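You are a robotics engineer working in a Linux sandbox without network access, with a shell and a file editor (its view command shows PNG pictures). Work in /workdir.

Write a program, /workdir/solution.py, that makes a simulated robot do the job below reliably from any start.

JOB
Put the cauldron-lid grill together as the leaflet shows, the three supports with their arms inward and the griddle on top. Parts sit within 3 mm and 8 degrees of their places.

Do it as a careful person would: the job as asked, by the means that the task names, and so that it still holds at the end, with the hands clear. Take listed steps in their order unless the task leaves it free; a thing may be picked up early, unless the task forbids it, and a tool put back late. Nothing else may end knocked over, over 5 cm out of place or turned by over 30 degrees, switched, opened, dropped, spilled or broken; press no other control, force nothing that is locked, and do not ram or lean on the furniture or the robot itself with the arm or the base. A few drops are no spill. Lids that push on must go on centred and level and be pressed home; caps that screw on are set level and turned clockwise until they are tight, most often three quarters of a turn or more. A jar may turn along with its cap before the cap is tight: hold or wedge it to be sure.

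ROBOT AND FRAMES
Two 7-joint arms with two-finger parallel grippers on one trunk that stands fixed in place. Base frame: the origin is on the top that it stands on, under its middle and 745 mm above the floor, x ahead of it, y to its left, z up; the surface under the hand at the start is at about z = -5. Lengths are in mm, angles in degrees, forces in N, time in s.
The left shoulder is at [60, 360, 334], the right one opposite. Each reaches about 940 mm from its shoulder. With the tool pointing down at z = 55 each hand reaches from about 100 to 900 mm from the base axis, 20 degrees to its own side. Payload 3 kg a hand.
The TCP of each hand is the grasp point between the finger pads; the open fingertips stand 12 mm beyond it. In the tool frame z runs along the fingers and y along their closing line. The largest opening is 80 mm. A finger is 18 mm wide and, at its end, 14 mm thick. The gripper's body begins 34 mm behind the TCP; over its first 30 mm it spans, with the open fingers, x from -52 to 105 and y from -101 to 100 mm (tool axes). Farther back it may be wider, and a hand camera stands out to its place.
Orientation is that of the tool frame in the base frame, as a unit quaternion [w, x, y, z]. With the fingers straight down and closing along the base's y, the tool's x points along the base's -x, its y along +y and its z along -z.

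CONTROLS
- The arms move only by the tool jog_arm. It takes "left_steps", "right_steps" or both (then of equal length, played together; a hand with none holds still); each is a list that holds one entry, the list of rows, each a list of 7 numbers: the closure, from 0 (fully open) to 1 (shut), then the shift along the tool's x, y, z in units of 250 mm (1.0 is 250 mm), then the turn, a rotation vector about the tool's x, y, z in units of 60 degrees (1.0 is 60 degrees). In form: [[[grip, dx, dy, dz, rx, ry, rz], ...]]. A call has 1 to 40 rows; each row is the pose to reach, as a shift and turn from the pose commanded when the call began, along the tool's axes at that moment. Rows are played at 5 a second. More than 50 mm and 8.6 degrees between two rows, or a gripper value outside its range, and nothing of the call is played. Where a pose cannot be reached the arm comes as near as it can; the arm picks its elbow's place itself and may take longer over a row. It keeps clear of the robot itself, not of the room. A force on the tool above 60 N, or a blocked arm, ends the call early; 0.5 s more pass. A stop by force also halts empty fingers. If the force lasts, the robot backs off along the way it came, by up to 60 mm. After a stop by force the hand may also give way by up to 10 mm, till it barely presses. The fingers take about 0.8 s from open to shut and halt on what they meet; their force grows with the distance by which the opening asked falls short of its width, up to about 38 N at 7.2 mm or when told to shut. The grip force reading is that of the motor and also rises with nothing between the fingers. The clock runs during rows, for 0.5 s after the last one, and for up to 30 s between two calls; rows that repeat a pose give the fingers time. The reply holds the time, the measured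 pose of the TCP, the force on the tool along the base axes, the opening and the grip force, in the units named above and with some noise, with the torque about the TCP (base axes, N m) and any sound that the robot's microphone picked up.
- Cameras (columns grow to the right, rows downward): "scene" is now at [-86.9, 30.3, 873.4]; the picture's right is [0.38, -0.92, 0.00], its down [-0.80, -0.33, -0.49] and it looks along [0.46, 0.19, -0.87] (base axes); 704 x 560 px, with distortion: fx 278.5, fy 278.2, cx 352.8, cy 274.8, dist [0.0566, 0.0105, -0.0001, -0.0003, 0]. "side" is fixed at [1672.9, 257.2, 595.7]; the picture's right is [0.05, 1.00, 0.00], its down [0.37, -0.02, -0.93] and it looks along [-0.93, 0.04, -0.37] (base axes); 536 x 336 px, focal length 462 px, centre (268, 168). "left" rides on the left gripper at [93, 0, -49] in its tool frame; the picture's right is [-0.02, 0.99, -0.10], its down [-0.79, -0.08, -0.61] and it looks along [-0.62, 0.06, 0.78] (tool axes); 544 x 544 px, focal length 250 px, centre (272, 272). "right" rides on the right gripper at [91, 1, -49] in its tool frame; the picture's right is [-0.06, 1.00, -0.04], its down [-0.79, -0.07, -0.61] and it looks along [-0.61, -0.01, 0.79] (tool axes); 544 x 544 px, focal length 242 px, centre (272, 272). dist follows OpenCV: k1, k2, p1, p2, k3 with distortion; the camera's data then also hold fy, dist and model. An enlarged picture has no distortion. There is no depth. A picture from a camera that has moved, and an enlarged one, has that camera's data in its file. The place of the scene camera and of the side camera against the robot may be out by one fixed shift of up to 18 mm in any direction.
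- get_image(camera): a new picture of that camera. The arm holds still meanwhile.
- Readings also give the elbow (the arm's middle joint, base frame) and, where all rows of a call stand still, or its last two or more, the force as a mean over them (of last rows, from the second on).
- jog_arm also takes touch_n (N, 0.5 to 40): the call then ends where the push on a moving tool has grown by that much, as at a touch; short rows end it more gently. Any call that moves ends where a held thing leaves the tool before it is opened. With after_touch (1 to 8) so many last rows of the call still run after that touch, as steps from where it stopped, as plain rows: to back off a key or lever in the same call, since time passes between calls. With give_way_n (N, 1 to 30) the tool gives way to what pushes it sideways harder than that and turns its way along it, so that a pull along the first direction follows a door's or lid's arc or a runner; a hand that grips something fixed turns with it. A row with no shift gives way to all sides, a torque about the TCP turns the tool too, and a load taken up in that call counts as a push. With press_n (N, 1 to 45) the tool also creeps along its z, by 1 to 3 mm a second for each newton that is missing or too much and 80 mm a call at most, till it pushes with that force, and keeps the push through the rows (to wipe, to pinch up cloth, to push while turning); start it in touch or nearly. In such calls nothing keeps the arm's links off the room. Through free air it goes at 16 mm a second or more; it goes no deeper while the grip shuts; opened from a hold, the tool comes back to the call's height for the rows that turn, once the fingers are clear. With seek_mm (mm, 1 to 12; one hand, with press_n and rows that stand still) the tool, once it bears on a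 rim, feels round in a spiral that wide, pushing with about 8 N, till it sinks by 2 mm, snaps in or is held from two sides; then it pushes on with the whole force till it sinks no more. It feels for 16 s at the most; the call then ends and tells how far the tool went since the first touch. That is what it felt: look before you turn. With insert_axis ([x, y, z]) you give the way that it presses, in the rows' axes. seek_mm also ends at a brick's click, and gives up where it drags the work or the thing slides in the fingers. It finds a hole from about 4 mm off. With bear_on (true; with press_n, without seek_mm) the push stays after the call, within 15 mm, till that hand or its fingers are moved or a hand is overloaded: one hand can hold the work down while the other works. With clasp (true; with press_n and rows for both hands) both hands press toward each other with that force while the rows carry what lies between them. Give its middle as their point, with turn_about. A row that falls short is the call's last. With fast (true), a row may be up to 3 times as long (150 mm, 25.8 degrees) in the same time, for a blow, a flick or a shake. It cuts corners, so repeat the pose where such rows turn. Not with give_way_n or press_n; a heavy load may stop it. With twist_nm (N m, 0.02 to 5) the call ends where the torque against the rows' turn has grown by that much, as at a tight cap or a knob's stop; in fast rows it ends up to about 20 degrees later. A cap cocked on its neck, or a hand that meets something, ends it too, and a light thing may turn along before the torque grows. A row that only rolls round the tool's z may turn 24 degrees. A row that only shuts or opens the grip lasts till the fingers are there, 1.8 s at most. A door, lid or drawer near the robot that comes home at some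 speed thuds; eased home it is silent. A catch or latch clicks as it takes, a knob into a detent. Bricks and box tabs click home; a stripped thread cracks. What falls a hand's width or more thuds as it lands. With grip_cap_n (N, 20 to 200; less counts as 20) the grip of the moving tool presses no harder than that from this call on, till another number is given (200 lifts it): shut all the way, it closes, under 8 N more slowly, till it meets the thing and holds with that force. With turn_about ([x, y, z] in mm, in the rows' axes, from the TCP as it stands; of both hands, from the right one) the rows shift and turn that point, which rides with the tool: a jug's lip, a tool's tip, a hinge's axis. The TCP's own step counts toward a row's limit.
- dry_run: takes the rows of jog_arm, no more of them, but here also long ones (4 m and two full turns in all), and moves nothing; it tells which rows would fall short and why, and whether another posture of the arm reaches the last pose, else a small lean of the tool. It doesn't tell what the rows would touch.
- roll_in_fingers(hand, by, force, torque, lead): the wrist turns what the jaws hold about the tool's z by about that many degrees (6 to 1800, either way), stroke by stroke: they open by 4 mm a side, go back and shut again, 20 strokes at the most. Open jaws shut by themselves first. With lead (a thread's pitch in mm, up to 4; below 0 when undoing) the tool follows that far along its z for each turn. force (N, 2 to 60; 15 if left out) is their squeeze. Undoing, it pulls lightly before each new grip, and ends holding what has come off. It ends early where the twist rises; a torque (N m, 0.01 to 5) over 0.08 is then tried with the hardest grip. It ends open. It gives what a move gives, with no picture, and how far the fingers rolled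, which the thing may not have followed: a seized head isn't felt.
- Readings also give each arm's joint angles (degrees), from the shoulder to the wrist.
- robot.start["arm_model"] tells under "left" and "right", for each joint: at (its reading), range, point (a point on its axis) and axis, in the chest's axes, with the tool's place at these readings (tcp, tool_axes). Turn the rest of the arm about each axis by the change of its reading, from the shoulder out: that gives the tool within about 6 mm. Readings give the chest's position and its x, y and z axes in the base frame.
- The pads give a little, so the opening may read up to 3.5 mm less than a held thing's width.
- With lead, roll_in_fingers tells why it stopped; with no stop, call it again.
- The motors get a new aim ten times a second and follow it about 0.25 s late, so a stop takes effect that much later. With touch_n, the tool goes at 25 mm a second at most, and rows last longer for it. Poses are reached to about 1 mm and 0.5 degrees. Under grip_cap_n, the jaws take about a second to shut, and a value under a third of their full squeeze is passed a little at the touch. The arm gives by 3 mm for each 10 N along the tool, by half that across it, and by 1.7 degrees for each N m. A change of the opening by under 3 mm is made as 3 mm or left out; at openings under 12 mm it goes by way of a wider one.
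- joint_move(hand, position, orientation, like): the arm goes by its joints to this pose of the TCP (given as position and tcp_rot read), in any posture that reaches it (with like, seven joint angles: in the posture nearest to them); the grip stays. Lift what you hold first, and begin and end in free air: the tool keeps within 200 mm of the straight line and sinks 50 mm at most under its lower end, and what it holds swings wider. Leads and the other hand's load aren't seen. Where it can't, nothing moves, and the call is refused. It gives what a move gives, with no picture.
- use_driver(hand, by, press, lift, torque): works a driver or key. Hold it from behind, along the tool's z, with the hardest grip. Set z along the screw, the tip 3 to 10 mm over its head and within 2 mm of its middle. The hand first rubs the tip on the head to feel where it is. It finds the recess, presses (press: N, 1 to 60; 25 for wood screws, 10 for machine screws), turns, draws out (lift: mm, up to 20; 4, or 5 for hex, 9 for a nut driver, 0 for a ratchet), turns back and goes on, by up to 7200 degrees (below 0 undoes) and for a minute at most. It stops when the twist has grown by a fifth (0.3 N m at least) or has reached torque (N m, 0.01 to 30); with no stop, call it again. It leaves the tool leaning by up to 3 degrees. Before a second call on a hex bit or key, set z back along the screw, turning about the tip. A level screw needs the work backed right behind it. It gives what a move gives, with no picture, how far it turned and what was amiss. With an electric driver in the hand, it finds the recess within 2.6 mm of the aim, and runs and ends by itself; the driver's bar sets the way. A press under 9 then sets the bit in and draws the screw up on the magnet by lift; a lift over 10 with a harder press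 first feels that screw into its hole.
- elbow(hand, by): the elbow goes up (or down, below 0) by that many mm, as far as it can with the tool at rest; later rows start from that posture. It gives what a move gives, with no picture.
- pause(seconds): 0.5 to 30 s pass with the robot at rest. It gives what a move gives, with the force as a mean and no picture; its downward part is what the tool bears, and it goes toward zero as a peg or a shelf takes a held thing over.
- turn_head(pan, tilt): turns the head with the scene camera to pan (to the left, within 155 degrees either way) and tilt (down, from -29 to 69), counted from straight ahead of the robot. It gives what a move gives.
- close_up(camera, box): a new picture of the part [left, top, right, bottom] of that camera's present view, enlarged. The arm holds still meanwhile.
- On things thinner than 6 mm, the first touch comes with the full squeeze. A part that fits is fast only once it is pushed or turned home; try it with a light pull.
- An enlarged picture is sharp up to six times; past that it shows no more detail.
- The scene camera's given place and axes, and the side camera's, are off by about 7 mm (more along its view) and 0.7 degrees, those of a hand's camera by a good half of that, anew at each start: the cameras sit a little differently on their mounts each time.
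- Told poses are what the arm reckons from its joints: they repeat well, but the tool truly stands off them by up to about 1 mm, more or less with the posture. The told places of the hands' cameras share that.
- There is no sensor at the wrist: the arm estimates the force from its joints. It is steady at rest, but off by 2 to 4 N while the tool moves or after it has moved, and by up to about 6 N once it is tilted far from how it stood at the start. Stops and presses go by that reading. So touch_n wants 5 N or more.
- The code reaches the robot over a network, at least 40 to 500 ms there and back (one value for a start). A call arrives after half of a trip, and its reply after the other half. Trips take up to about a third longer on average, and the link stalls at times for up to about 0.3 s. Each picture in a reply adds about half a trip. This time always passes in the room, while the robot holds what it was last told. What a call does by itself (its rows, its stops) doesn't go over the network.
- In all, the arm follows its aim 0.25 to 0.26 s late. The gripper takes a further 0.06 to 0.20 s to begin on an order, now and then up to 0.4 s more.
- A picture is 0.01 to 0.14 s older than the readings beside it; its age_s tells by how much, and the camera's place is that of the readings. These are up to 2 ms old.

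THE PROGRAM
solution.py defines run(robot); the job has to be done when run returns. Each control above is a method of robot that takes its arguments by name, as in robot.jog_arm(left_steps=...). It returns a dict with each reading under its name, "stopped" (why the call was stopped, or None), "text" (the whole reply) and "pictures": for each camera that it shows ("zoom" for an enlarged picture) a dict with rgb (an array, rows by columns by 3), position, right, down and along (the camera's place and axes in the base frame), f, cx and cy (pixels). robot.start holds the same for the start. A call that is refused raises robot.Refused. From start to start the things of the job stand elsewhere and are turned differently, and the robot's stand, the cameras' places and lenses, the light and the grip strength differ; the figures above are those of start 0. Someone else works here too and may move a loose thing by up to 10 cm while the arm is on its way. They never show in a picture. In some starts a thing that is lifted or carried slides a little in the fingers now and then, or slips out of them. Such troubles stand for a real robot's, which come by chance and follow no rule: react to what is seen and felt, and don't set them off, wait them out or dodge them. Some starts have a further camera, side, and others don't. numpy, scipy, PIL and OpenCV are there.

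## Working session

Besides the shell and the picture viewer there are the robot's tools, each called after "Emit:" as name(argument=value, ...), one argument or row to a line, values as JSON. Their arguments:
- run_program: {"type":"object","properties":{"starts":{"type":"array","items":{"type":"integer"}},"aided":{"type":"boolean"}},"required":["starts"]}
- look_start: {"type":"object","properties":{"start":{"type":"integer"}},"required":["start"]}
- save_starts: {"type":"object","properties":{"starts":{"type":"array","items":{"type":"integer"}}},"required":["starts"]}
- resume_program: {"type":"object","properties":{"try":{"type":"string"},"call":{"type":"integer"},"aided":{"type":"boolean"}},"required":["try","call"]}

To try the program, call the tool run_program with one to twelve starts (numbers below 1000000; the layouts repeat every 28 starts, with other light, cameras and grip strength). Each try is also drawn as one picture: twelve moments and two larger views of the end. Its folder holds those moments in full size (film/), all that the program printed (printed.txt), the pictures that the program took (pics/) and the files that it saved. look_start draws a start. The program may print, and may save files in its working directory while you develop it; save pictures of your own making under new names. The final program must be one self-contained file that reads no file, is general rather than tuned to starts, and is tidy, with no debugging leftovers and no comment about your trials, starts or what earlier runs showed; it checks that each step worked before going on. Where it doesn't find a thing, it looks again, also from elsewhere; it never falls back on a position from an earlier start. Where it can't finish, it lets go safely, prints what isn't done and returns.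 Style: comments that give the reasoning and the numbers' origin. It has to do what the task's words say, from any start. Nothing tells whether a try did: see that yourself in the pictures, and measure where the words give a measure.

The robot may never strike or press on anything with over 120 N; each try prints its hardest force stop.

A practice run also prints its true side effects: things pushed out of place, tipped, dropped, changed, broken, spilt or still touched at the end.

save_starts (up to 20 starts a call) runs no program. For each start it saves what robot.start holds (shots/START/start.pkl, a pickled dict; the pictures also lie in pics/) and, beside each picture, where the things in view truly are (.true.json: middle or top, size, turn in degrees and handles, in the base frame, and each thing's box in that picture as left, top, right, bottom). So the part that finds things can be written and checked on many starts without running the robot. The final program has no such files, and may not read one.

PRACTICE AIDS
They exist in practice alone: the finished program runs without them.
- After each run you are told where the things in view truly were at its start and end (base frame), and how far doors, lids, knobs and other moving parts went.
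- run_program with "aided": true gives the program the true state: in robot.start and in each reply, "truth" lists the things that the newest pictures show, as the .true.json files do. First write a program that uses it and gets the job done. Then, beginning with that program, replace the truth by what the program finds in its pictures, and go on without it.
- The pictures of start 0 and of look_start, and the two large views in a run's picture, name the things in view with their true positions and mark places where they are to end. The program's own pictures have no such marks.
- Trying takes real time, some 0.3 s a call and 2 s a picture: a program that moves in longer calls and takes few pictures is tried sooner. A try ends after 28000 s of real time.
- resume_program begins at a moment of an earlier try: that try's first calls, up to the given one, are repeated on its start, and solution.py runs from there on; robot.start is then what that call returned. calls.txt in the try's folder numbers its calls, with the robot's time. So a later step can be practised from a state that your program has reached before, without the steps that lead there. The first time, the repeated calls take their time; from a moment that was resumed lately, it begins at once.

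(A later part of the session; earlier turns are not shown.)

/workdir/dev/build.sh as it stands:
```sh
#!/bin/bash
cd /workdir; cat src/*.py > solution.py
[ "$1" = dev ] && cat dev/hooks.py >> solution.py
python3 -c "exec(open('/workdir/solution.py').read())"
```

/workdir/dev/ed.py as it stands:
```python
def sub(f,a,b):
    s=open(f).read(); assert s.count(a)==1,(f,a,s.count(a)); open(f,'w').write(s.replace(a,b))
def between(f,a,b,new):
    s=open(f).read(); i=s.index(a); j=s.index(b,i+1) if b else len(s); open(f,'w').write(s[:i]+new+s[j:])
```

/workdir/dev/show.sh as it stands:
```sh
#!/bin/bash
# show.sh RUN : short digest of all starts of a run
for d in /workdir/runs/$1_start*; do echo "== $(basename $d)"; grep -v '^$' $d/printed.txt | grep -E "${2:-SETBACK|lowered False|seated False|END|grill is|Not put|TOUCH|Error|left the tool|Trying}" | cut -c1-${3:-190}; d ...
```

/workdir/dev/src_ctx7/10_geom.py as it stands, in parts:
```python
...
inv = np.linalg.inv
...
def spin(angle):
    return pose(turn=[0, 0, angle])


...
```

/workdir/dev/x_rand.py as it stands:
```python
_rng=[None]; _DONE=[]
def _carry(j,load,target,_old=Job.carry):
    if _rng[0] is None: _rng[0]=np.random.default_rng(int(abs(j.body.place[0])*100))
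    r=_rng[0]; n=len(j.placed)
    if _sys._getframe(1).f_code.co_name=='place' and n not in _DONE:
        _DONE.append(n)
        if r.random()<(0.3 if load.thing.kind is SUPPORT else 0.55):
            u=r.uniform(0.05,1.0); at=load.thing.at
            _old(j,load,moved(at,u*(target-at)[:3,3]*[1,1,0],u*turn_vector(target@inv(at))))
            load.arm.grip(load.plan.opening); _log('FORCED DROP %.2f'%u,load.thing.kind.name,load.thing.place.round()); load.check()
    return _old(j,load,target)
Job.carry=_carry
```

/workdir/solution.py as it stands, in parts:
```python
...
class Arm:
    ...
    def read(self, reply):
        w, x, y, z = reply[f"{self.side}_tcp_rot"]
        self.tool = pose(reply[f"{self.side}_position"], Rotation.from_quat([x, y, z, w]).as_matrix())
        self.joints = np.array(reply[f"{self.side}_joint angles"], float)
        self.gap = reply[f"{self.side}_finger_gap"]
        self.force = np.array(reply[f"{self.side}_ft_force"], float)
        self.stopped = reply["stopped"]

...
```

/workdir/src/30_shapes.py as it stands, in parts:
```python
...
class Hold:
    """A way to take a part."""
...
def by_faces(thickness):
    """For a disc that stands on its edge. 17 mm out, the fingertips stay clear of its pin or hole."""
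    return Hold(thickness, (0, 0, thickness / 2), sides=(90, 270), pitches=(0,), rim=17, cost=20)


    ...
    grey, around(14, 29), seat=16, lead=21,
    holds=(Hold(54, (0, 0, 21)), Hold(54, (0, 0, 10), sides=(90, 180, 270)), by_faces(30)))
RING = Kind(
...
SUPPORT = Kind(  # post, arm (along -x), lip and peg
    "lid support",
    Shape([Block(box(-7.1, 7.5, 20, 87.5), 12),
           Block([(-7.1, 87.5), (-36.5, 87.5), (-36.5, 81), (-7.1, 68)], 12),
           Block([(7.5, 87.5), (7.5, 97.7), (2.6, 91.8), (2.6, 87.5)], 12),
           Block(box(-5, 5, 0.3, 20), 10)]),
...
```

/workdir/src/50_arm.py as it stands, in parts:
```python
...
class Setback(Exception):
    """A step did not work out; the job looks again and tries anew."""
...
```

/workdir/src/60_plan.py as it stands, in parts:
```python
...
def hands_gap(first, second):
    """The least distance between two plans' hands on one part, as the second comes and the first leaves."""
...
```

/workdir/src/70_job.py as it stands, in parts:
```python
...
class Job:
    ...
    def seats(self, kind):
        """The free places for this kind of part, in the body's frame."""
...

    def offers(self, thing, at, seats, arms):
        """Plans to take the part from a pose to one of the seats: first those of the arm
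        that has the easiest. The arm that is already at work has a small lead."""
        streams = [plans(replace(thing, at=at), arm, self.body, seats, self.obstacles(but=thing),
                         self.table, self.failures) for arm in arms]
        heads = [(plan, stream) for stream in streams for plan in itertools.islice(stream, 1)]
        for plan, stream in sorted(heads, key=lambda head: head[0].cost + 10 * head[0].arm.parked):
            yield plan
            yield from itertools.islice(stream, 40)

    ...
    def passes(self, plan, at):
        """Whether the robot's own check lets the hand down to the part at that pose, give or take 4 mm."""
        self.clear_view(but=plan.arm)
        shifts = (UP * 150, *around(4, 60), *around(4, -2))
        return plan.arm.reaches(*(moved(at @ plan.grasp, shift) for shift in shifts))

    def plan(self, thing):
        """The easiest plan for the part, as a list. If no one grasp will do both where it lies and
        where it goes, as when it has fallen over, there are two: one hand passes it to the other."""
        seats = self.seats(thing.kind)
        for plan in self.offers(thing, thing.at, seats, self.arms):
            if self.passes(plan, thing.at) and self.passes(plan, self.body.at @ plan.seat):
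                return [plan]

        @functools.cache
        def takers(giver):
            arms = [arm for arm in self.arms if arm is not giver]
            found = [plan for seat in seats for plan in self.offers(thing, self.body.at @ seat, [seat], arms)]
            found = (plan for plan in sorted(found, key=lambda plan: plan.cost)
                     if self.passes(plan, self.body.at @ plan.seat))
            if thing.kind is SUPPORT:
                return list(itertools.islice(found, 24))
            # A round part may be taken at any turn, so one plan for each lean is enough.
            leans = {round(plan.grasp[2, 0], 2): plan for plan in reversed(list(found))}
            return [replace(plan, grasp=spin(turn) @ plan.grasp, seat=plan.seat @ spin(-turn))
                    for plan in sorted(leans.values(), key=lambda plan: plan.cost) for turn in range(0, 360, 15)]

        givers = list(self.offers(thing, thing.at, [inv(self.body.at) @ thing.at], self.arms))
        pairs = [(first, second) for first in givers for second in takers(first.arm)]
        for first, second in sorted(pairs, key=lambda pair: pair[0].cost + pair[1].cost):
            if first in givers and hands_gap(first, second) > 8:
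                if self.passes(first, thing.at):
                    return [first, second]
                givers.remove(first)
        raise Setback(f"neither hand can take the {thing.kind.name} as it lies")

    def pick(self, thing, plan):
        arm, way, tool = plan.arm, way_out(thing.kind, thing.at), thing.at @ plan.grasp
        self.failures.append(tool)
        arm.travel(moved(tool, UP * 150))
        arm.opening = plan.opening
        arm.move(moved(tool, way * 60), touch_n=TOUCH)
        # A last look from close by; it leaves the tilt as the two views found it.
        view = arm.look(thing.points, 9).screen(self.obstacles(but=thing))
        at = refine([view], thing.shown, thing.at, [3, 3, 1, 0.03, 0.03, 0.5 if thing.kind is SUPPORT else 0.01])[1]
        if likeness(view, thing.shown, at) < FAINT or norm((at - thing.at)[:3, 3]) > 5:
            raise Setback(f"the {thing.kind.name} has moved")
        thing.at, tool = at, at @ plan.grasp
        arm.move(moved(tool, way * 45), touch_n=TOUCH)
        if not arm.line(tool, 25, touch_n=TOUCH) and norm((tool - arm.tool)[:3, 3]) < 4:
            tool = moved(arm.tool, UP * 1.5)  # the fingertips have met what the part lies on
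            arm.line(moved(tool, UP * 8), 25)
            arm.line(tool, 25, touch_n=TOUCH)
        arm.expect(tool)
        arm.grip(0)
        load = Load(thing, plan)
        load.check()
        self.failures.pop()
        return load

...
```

```bash
cd /workdir && python3 - <<'E'
import sys,re; sys.path.insert(0,'dev')
from ed import *
sub('src/30_shapes.py','''    holds=(Hold(54, (0, 0, 21)), Hold(54, (0, 0, 10), sides=(90, 180, 270)), by_faces(30)))''',
'''    holds=(Hold(54, (0, 0, 21)), Hold(54, (0, 0, 10), sides=(180,)), by_faces(30),
           # By its two edges, it has room for both hands' fingers side by side.
           Hold(54, (0, 0, 3), sides=(90, 270)), Hold(54, (0, 0, 30), cost=40)))''')
F='src/70_job.py'
sub(F,'''    def offers(self, thing, at, seats, arms):
        """Plans to take the part from a pose to one of the seats: first those of the arm
''','''    def offers(self, thing, at, seats, arms, most=40):
        """Plans to take the part from a pose to one of the seats: first those of the arm
''')
sub(F,'itertools.islice(stream, 40)','itertools.islice(stream, most)')
between(F,'''    def plan(self, thing):''','''    def pick(''','''    def takers(self, thing, arm):
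        """Plans with which the arm can set the part in a seat once it has been handed the part."""
        found = sorted((plan for seat in self.seats(thing.kind)
                        for plan in self.offers(thing, self.body.at @ seat, [seat], [arm], None)),
                       key=lambda plan: plan.cost)
        turns = [0]
        if thing.kind is not SUPPORT:  # a round part may be taken at any turn, so one plan of each lean will do
            found, turns = {tuple(plan.grasp[2].round(2)): plan for plan in found[::-1]}.values(), range(0, 360, 15)
        return [replace(plan, grasp=spin(turn) @ plan.grasp, seat=plan.seat @ spin(-turn))
                for plan in found if self.passes(plan, self.body.at @ plan.seat) for turn in turns]

    def plan(self, thing):
        """The easiest plan for the part, as a list. If no one grasp will do both where it lies and
        where it goes, as when it has fallen over, there are two: one hand passes it to the other."""
        for plan in self.offers(thing, thing.at, self.seats(thing.kind), self.arms):
            if self.passes(plan, thing.at) and self.passes(plan, self.body.at @ plan.seat):
                return [plan]
        pairs, refused = [], set()
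        for giver, taker in itertools.permutations(self.arms):
            if firsts := list(self.offers(thing, thing.at, [inv(self.body.at) @ thing.at], [giver])):
                pairs += itertools.product(firsts, self.takers(thing, taker))
        for first, second in sorted(pairs, key=lambda pair: pair[0].cost + pair[1].cost):
            if first not in refused and hands_gap(first, second) > 6:  # the part may yet slide a little
                if self.passes(first, thing.at):
                    return [first, second]
                refused.add(first)
        raise Setback(f"neither hand can take the {thing.kind.name} as it lies")

''')
E
(timeout 550 python3 dev/t17.py 3:32 7:30 5:23 9:25 > /tmp/a.txt 2>&1 &  timeout 550 python3 dev/t12.py 0 14 > /tmp/b.txt 2>&1; wait; cat /tmp/a.txt /tmp/b.txt)
```

```text
3:32 tilt 138 l c9 w56 a138/r c5 w56 a0 m24 l69 g11 22s;
7:30 tilt 85 r c218 w53 a42 1s;
5:23 tilt 85 l c133 w28 a90/r c17 w50 a10 m31 l50 g6 31s;
9:25 tilt 89 r c58 w28 a90/l c16 w51 a10 m52 l50 g6 26s;
0: head c29 a110/c5 a0 m35 l55 16s; cap c1 a180/c8 a0 m40 l90 6s; ch c53 a100/c44 a20 m48 l50 2s; ch c59 a70/c134 a20 m56 l45 3s; ch c54 a100/c44 a20 m28 l50 2s; ch c63 a70/c207 a0 m58 l35 4s; arch c55 a80/c44 a20 m25 l50 2s; arch NO 5s; back c53 a100/c44 a20 m53 l40 2s; back c123 a80/c151 a0 m59 l40 2s; 
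14: head c45 a90/c16 a10 m28 l49 22s; cap c1 a180/c8 a0 m40 l90 7s; ch c34 a90/c5 a0 m53 l45 4s; ch c75 a90/c3 a0 m53 l45 4s; ch c35 a90/c5 a0 m35 l45 4s; ch c74 a125/c5 a0 m26 l64 4s; arch c45 a80/c13 a10 m57 l35 4s; arch c43 a42 0s; back c34 a90/c5 a0 m53 l45 3s; back c42 a100/c5 a0 m27 l50 3s; 
```

```bash
cd /workdir; dev/build.sh dev && cat dev/x_rand.py >> solution.py && python3 -c "exec(open('/workdir/solution.py').read())" && echo ok; ls runs | tail -2
```

```text
ok
032_start7
032_start9
```

Emit:
run_program(
  starts=[1,3,5,7,9,10,11,12],
  aided=true,
)

```text
start 1: the program ran to its end; ended at 1783 s after 1244 calls; force stops 0; side effects: grill lid was dropped, not set down; grill crown was dropped, not set down; grill support0 was dropped, not set down; picture: runs/033_start1/film.png
truly, at the start (base frame, mm): grill body middle [437.0, 155.0, 36.0], turned 132.0 degrees; drip pan middle [217.0, -18.0, 14.0], turned 55.0 degrees; burner head middle [651.0, 257.0, 29.0], turned -95.0 degrees; flame ring middle [732.0, 369.0, 11.0], turned 112.0 degrees; burner cap middle [465.0, 369.0, 11.0], turned 65.0 degrees; lid support middle [109.0, 57.0, 51.0], turned 132.0 degrees; lid support middle [149.0, 93.0, 51.0], turned 132.0 degrees; lid support middle [188.0, 130.0, 51.0], turned 132.0 degrees; cauldron lid griddle middle [580.0, 428.0, 30.0], turned -23.0 degrees; grill leaflet middle [389.0, 578.0, 122.0], turned 38.0 degrees; burner parts board middle [605.0, 353.0, -1.0], turned 43.0 degrees
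truly, at the end (base frame, mm): grill body middle [437.0, 155.0, 36.0], turned 132.0 degrees; drip pan middle [434.0, 153.0, 53.0], turned 93.0 degrees; burner head middle [435.0, 152.0, 82.0], turned -70.0 degrees; flame ring middle [435.0, 152.0, 94.0], turned 72.0 degrees; burner cap middle [435.0, 152.0, 107.0], turned 30.0 degrees; lid support middle [420.0, 223.0, 90.0], turned 102.0 degrees; lid support middle [503.0, 131.0, 90.0], turned -18.0 degrees; lid support middle [382.0, 105.0, 90.0], turned -138.0 degrees; cauldron lid griddle middle [435.0, 153.0, 154.0], turned -73.0 degrees

start 3: the program ran to its end; ended at 1365 s after 779 calls; force stops 0; side effects: none; picture: runs/033_start3/film.png
truly, at the start (base frame, mm): grill body middle [427.0, 157.0, 40.0], turned 30.0 degrees; drip pan middle [254.0, -55.0, 17.0], turned 14.0 degrees; burner head middle [593.0, 190.0, 31.0], turned 2.0 degrees; flame ring middle [501.0, 350.0, 12.0], turned 74.0 degrees; burner cap middle [695.0, 267.0, 12.0], turned -147.0 degrees; lid support middle [104.0, 108.0, 56.0], turned 122.0 degrees; lid support middle [153.0, 138.0, 56.0], turned 122.0 degrees; lid support middle [201.0, 168.0, 56.0], turned 122.0 degrees; cauldron lid griddle middle [684.0, 426.0, 32.0], turned -179.0 degrees; grill leaflet middle [450.0, 546.0, 124.0], turned 31.0 degrees; burner parts board middle [646.0, 325.0, 0.0], turned 29.0 degrees
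truly, at the end (base frame, mm): grill body middle [427.0, 157.0, 40.0], turned 30.0 degrees; drip pan middle [426.0, 161.0, 59.0], turned 60.0 degrees; burner head middle [425.0, 161.0, 90.0], turned -13.0 degrees; flame ring middle [426.0, 161.0, 102.0], turned 46.0 degrees; burner cap middle [426.0, 160.0, 116.0], turned -156.0 degrees; lid support middle [386.0, 95.0, 98.0], turned -120.0 degrees; lid support middle [501.0, 160.0, 98.0], turned 0.0 degrees; lid support middle [388.0, 227.0, 98.0], turned 120.0 degrees; cauldron lid griddle middle [424.0, 161.0, 166.0], turned 151.0 degrees

start 5: the program ran to its end; ended at 944 s after 533 calls; force stops 0; side effects: none; picture: runs/033_start5/film.png
truly, at the start (base frame, mm): grill body middle [426.0, 173.0, 32.0], turned 32.0 degrees; drip pan middle [324.0, -61.0, 11.0], turned -104.0 degrees; burner head middle [615.0, 260.0, 24.0], turned 38.0 degrees; flame ring middle [712.0, 285.0, 7.0], turned -63.0 degrees; burner cap middle [757.0, 341.0, 7.0], turned 99.0 degrees; lid support middle [153.0, 63.0, 46.0], turned 121.0 degrees; lid support middle [196.0, 89.0, 46.0], turned 121.0 degrees; lid support middle [240.0, 115.0, 45.0], turned 121.0 degrees; cauldron lid griddle middle [689.0, 476.0, 25.0], turned 4.0 degrees; grill leaflet middle [468.0, 591.0, 117.0], turned 37.0 degrees; burner parts board middle [635.0, 374.0, -4.0], turned 32.0 degrees
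truly, at the end (base frame, mm): grill body middle [427.0, 173.0, 32.0], turned 32.0 degrees; drip pan middle [426.0, 176.0, 48.0], turned -82.0 degrees; burner head middle [426.0, 176.0, 76.0], turned 23.0 degrees; flame ring middle [426.0, 175.0, 86.0], turned -92.0 degrees; burner cap middle [426.0, 175.0, 98.0], turned 69.0 degrees; lid support middle [493.0, 178.0, 83.0], turned 2.0 degrees; lid support middle [390.0, 233.0, 83.0], turned 122.0 degrees; lid support middle [394.0, 116.0, 83.0], turned -118.0 degrees; cauldron lid griddle middle [427.0, 175.0, 143.0], turned -40.0 degrees

start 7: the program ran to its end; ended at 1204 s after 754 calls; force stops 0; side effects: grill support2 was dropped, not set down; grill crown was dropped, not set down; grill lid was dropped, not set down; grill cap was dropped, not set down; picture: runs/033_start7/film.png
truly, at the start (base frame, mm): grill body middle [394.0, -248.0, 35.0], turned -36.0 degrees; drip pan middle [177.0, -186.0, 13.0], turned -54.0 degrees; burner head middle [475.0, -385.0, 27.0], turned -8.0 degrees; flame ring middle [649.0, -500.0, 9.0], turned -162.0 degrees; burner cap middle [565.0, -460.0, 9.0], turned 74.0 degrees; lid support middle [182.0, -9.0, 49.0], turned 61.0 degrees; lid support middle [229.0, -35.0, 49.0], turned 61.0 degrees; lid support middle [276.0, -61.0, 49.0], turned 61.0 degrees; cauldron lid griddle middle [714.0, -312.0, 28.0], turned -54.0 degrees; grill leaflet middle [744.0, -97.0, 118.0], turned -32.0 degrees; burner parts board middle [635.0, -365.0, -3.0], turned -32.0 degrees
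truly, at the end (base frame, mm): grill body middle [394.0, -248.0, 35.0], turned -36.0 degrees; drip pan middle [397.0, -245.0, 52.0], turned 16.0 degrees; burner head middle [397.0, -244.0, 81.0], turned 16.0 degrees; flame ring middle [397.0, -244.0, 92.0], turned -143.0 degrees; burner cap middle [397.0, -245.0, 105.0], turned 54.0 degrees; lid support middle [426.0, -310.0, 88.0], turned -66.0 degrees; lid support middle [440.0, -188.0, 89.0], turned 54.0 degrees; lid support middle [326.0, -238.0, 88.0], turned 174.0 degrees; cauldron lid griddle middle [397.0, -245.0, 152.0], turned -1.0 degrees

start 9: the program ran to its end; ended at 1120 s after 674 calls; force stops 0; side effects: none; picture: runs/033_start9/film.png
truly, at the start (base frame, mm): grill body middle [426.0, -124.0, 33.0], turned -14.0 degrees; drip pan middle [148.0, -42.0, 11.0], turned 83.0 degrees; burner head middle [553.0, -235.0, 25.0], turned -14.0 degrees; flame ring middle [744.0, -301.0, 8.0], turned -173.0 degrees; burner cap middle [675.0, -276.0, 8.0], turned 2.0 degrees; lid support middle [199.0, 69.0, 47.0], turned 73.0 degrees; lid support middle [248.0, 54.0, 47.0], turned 73.0 degrees; lid support middle [298.0, 39.0, 47.0], turned 73.0 degrees; cauldron lid griddle middle [723.0, -76.0, 26.0], turned 48.0 degrees; grill leaflet middle [741.0, 124.0, 116.0], turned -14.0 degrees; burner parts board middle [698.0, -153.0, -3.0], turned -17.0 degrees; grill parts board middle [224.0, -26.0, 4.0], turned -17.0 degrees
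truly, at the end (base frame, mm): grill body middle [426.0, -124.0, 33.0], turned -14.0 degrees; drip pan middle [426.0, -121.0, 49.0], turned 128.0 degrees; burner head middle [426.0, -121.0, 77.0], turned -41.0 degrees; flame ring middle [426.0, -121.0, 88.0], turned -142.0 degrees; burner cap middle [427.0, -121.0, 101.0], turned 32.0 degrees; lid support middle [476.0, -169.0, 85.0], turned -44.0 degrees; lid support middle [444.0, -53.0, 85.0], turned 75.0 degrees; lid support middle [360.0, -139.0, 85.0], turned -164.0 degrees; cauldron lid griddle middle [427.0, -119.0, 146.0], turned 64.0 degrees

start 10: the program ran to its end; ended at 584 s after 307 calls; force stops 0; side effects: none; picture: runs/033_start10/film.png
truly, at the start (base frame, mm): grill body middle [368.0, -289.0, 38.0], turned -42.0 degrees; drip pan middle [155.0, -35.0, 16.0], turned 71.0 degrees; burner head middle [588.0, -149.0, 27.0], turned -138.0 degrees; flame ring middle [559.0, -316.0, 13.0], turned 164.0 degrees; burner cap middle [670.0, -501.0, 13.0], turned -151.0 degrees; lid support middle [236.0, 68.0, 52.0], turned 56.0 degrees; lid support middle [280.0, 39.0, 52.0], turned 56.0 degrees; lid support middle [323.0, 10.0, 52.0], turned 56.0 degrees; cauldron lid griddle middle [714.0, -292.0, 31.0], turned -108.0 degrees; burner parts board middle [629.0, -336.0, 2.0], turned -31.0 degrees; grill leaflet middle [767.0, -92.0, 127.0], turned -35.0 degrees; grill parts board middle [233.0, -31.0, 9.0], turned -34.0 degrees
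truly, at the end (base frame, mm): grill body middle [368.0, -288.0, 38.0], turned -42.0 degrees; drip pan middle [371.0, -285.0, 54.0], turned 100.0 degrees; burner head middle [371.0, -286.0, 83.0], turned 171.0 degrees; flame ring middle [490.0, -311.0, 28.0], turned -164.0 degrees; burner cap middle [670.0, -501.0, 13.0], turned -151.0 degrees; lid support middle [236.0, 68.0, 52.0], turned 56.0 degrees; lid support middle [280.0, 39.0, 52.0], turned 56.0 degrees; lid support middle [323.0, 10.0, 52.0], turned 56.0 degrees; cauldron lid griddle middle [714.0, -292.0, 31.0], turned -108.0 degrees

start 11: the program ran to its end; ended at 1218 s after 814 calls; force stops 0; side effects: grill support1 was dropped, not set down; grill cap was dropped, not set down; grill support0 was dropped, not set down; grill crown was dropped, not set down; picture: runs/033_start11/film.png
truly, at the start (base frame, mm): grill body middle [485.0, -139.0, 33.0], turned -5.0 degrees; drip pan middle [190.0, -106.0, 10.0], turned 173.0 degrees; burner head middle [660.0, -204.0, 25.0], turned 155.0 degrees; flame ring middle [678.0, -99.0, 8.0], turned 85.0 degrees; burner cap middle [722.0, 16.0, 8.0], turned 171.0 degrees; lid support middle [272.0, 106.0, 47.0], turned 65.0 degrees; lid support middle [319.0, 84.0, 47.0], turned 65.0 degrees; lid support middle [366.0, 61.0, 47.0], turned 65.0 degrees; cauldron lid griddle middle [843.0, -100.0, 26.0], turned 20.0 degrees; grill leaflet middle [802.0, 161.0, 125.0], turned -9.0 degrees; grill parts board middle [283.0, 8.0, 4.0], turned -25.0 degrees
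truly, at the end (base frame, mm): grill body middle [485.0, -139.0, 33.0], turned -5.0 degrees; drip pan middle [485.0, -136.0, 49.0], turned -133.0 degrees; burner head middle [486.0, -135.0, 78.0], turned 165.0 degrees; flame ring middle [486.0, -135.0, 88.0], turned 58.0 degrees; burner cap middle [486.0, -135.0, 101.0], turned -149.0 degrees; lid support middle [540.0, -174.0, 84.0], turned -35.0 degrees; lid support middle [351.0, -61.0, 7.0], turned -53.0 degrees; lid support middle [491.0, -68.0, 84.0], turned 85.0 degrees; cauldron lid griddle middle [843.0, -100.0, 26.0], turned 20.0 degrees

start 12: the program ran to its end; ended at 1118 s after 595 calls; force stops 0; side effects: none; picture: runs/033_start12/film.png
truly, at the start (base frame, mm): grill body middle [357.0, -242.0, 42.0], turned -43.0 degrees; drip pan middle [175.0, -106.0, 18.0], turned -105.0 degrees; burner head middle [414.0, -428.0, 33.0], turned 60.0 degrees; flame ring middle [570.0, -536.0, 13.0], turned -78.0 degrees; burner cap middle [486.0, -496.0, 13.0], turned 25.0 degrees; lid support middle [219.0, 49.0, 58.0], turned 47.0 degrees; lid support middle [262.0, 9.0, 58.0], turned 47.0 degrees; lid support middle [306.0, -31.0, 58.0], turned 47.0 degrees; cauldron lid griddle middle [592.0, -334.0, 34.0], turned -8.0 degrees; burner parts board middle [553.0, -409.0, 1.0], turned -35.0 degrees; grill leaflet middle [744.0, -169.0, 127.0], turned -44.0 degrees; grill parts board middle [198.0, -61.0, 10.0], turned -43.0 degrees
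truly, at the end (base frame, mm): grill body middle [357.0, -242.0, 42.0], turned -43.0 degrees; drip pan middle [359.0, -238.0, 61.0], turned -71.0 degrees; burner head middle [360.0, -239.0, 93.0], turned 29.0 degrees; flame ring middle [361.0, -239.0, 106.0], turned -46.0 degrees; burner cap middle [360.0, -240.0, 120.0], turned 86.0 degrees; lid support middle [283.0, -221.0, 102.0], turned 167.0 degrees; lid support middle [413.0, -182.0, 102.0], turned 47.0 degrees; lid support middle [382.0, -314.0, 102.0], turned -73.0 degrees; cauldron lid griddle middle [359.0, -239.0, 172.0], turned 100.0 degrees
```

```bash
cd /workdir; dev/show.sh 033 "SETBACK|grill is|Not put|Error|PASSED|FORCED" 110 | grep -v "is not in the fingers" | uniq -f 2; for s in 10 11; do echo "== $s"; grep -v '^$' runs/033_start$s/printed.txt | tac | awk '/FORCED DROP/{exit} {print}' | tac | grep -E 'find .* \[[0-9]|polished| plan |SETBACK|survey' | sed 's/tilt \([0-9]*\);.* off/tilt \1 off/' | cut -c1-110 | head -22; done
```

```text
== 033_start1
[ 367] FORCED DROP 0.77 burner head [485. 177. 125.]
[ 609]  PASSED
[ 697] FORCED DROP 0.47 flame ring [591. 268. 132.]
[ 813] FORCED DROP 0.50 burner cap [450. 261. 131.]
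[ 967] FORCED DROP 0.89 lid support [391. 226. 138.]
[1132] FORCED DROP 0.72 lid support [328. 190. 164.]
[1397] SETBACK neither hand can take the lid support as it lies
[1531]  PASSED
[1995] FORCED DROP 0.45 griddle [514. 303. 164.]
The grill is together.
== 033_start10
[ 500] FORCED DROP 0.82 burner head [ 411. -262.  132.]
[ 697] FORCED DROP 0.41 flame ring [ 482. -304.  131.]
[ 739] SETBACK neither hand can take the flame ring as it lies
Not put on: flame ring, burner cap, lid support, lid support, lid support, griddle.
== 033_start11
[ 279] SETBACK the drip pan has moved
[ 526] FORCED DROP 0.44 flame ring [ 594. -115.  126.]
[ 677] FORCED DROP 0.41 burner cap [626. -46. 127.]
[ 793] FORCED DROP 0.40 lid support [416. -15. 130.]
[ 911] FORCED DROP 0.12 lid support [311.  81. 157.]
[1104]  PASSED
[1292] SETBACK neither hand can take the lid support as it lies
Not put on: lid support, griddle.
== 033_start12
[ 320] FORCED DROP 0.94 drip pan [ 350. -231.  134.]
[ 415] FORCED DROP 0.82 burner head [ 370. -272.  136.]
[ 683] FORCED DROP 0.67 burner cap [ 401. -324.  144.]
The grill is together.
== 033_start3
[ 327] FORCED DROP 0.36 drip pan [316.  23. 133.]
[ 554] FORCED DROP 0.66 flame ring [450. 223. 139.]
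[ 729] FORCED DROP 0.77 burner cap [488. 186. 141.]
[1140] FORCED DROP 0.06 lid support [112. 119. 174.]
[1347]  PASSED
The grill is together.
== 033_start5
The grill is together.
== 033_start7
[ 314] FORCED DROP 0.31 drip pan [ 244. -205.  122.]
[ 534] FORCED DROP 0.20 flame ring [ 599. -449.  129.]
[ 652] FORCED DROP 0.72 burner cap [ 443. -304.  128.]
[ 894] FORCED DROP 0.71 lid support [ 303. -180.  164.]
[1214]  PASSED
[1324] FORCED DROP 0.17 griddle [ 661. -299.  163.]
The grill is together.
== 033_start9
[ 429] FORCED DROP 0.11 burner head [ 541. -224.  120.]
[ 817] FORCED DROP 0.18 lid support [335.  12. 157.]
[1139]  PASSED
The grill is together.
== 10
[ 697] SETBACK the flame ring is not in the fingers
[ 729]   find flame ring [31, 32] [0.44, 0.3] 0.37 [ 488.4 -290.5    5.8] tilt 4 off [ -1.  21. -16.]
[ 731]   polished 0.37 -> 0.40 [ 488.8 -287.5    4.9] tilt 2 off [ -1.  23. -17.]
[ 734]   find flame ring [33, 34] [1.29, 1.36] 1.32 [ 486.  -307.1   26.6] tilt 73 off [ 0. -0.  0.]
[ 739] SETBACK neither hand can take the flame ring as it lies
[ 755]   find flame ring [35, 36] [1.34, 1.33] 1.33 [ 485.6 -307.2   26.2] tilt 73 off [ 0. -0.  0.]
[ 759] SETBACK neither hand can take the flame ring as it lies
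[ 773]   find flame ring [37, 38] [1.35, 1.42] 1.38 [ 485.7 -307.1   26.2] tilt 73 off [0. 0. 0.]
[ 780] SETBACK neither hand can take the flame ring as it lies
[ 795]   find flame ring [39, 40] [1.36, 1.33] 1.34 [ 485.7 -307.2   26.4] tilt 73 off [ 0. -0.  0.]
[ 800] SETBACK neither hand can take the flame ring as it lies
[ 815]   find flame ring [41, 42] [1.33, 1.41] 1.37 [ 485.8 -307.1   26.4] tilt 73 off [0. 0. 0.]
[ 820] SETBACK neither hand can take the flame ring as it lies
== 11
[ 911] SETBACK the lid support is not in the fingers
[ 923]   find lid support [85, 86] [0.4, 0.04] 0.22 [283.7  69.5   1.8] tilt 5 off [24. 39. 38.]
[ 923]   find lid support [87, 88] [0.31, 0.02] 0.17 [300.2  93.3 -15.8] tilt 57 off [ 23.  39. -11.]
[ 934]   find lid support [89, 90] [0.11, 0.79] 0.45 [267.   42.    1.2] tilt 8 off [ 5.  9. 36.]
[ 935]   polished 0.45 -> 0.48 [266.3  42.8   1.5] tilt 9 off [ 6.  9. 36.]
[ 937]   polished 0.42 -> 0.53 [379.4 -58.8   1.9] tilt 3 off [17. -9. 41.]
[ 958]   find lid support [91, 92] [1.2, 0.86] 1.03 [276.   56.1   4.8] tilt 69 off [-1. -0. -0.]
[ 960]   polished 1.03 -> 1.15 [275.8  56.2   4.5] tilt 68 off [-2. -0. -0.]
[ 985]   find lid support [93, 94] [1.07, 1.28] 1.17 [276.3  55.8   4.7] tilt 69 off [-1. -1. -0.]
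[1045]  plan lid support right cost 49.1 width 11.4 pitch -80 yaw -120 seat [-224.64  172.5   -34.08] [ 39.19 
[1045]  plan lid support left cost 3.0 width 11.4 pitch -0 yaw 57 seat [ 72.14 -41.65   0.  ] [  0.   0. -30.]
[1154]   find lid support [103, 104] [0.74, 0.86] 0.80 [ 554.  -183.3   38.6] tilt 3 off [ 1. -0.  0.]
[1158]   polished 0.80 -> 1.06 [ 554.9 -183.8   38.9] tilt 4 off [ 1. -0.  0.]
[1172]   find lid support [105, 106] [0.58, 0.12] 0.35 [420.2 -29.3   2.5] tilt 3 off [-58.  48. -36.]
[1187]   find lid support [107, 108] [0.38, 0.39] 0.38 [372.3 -90.7  33.7] tilt 91 off [55.  5. 27.]
[1193]   polished 0.35 -> 0.44 [489.8 -18.    9.5] tilt 65 off [-49.  53. -68.]
[1214]   find lid support [109, 110] [0.18, 0.73] 0.46 [394.4 -48.3  -0.7] tilt 2 off [55. 22. 38.]
[1216]   polished 0.46 -> 0.49 [395.  -48.   -1.5] tilt 2 off [54. 22. 38.]
[1217]   polished 0.34 -> 0.45 [503.6 -65.    3.6] tilt 4 off [ 18.  19. -35.]
[1257]   find lid support [111, 112] [0.81, 0.95] 0.88 [395.8 -44.4   5.4] tilt 90 off [-0. -0. -1.]
[1287]   find lid support [113, 114] [0.78, 1.12] 0.95 [395.8 -43.7   6.5] tilt 90 off [-0.  0. -1.]
[1292] SETBACK neither hand can take the lid support as it lies
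```

```bash
cd /workdir && ls src dev && cat dev/build.sh && wc -l src/*.py
```

```text
dev:
base.py
build.sh
cal0.pkl
ed.py
g5.py
geo0.py
geo1.py
geo2.py
geo3.py
geo4.py
gm.py
hooks.py
lib.py
m.png
mont.py
run_collect.py
run_x.py
show.sh
src_ctx4
src_ctx6
src_ctx7
summ.py
summ.txt
t1.py
t10.py
t11.py
t12.py
t13.py
t14.py
t15.py
t16.py
t17.py
t18.py
t2.py
t3.py
t4.py
t5.py
t6.py
t7.py
t8.py
t9.py
x_drop.py
x_lean.py
x_rand.py

src:
00_doc.py
10_geom.py
20_solid.py
30_shapes.py
40_vision.py
45_find.py
50_arm.py
55_calib.py
60_plan.py
65_load.py
70_job.py
#!/bin/bash
cd /workdir; cat src/*.py > solution.py
[ "$1" = dev ] && cat dev/hooks.py >> solution.py
python3 -c "exec(open('/workdir/solution.py').read())"
   15 src/00_doc.py
   70 src/10_geom.py
  136 src/20_solid.py
  158 src/30_shapes.py
  195 src/40_vision.py
  240 src/45_find.py
  273 src/50_arm.py
   36 src/55_calib.py
  158 src/60_plan.py
  100 src/65_load.py
  390 src/70_job.py
 1771 total
```

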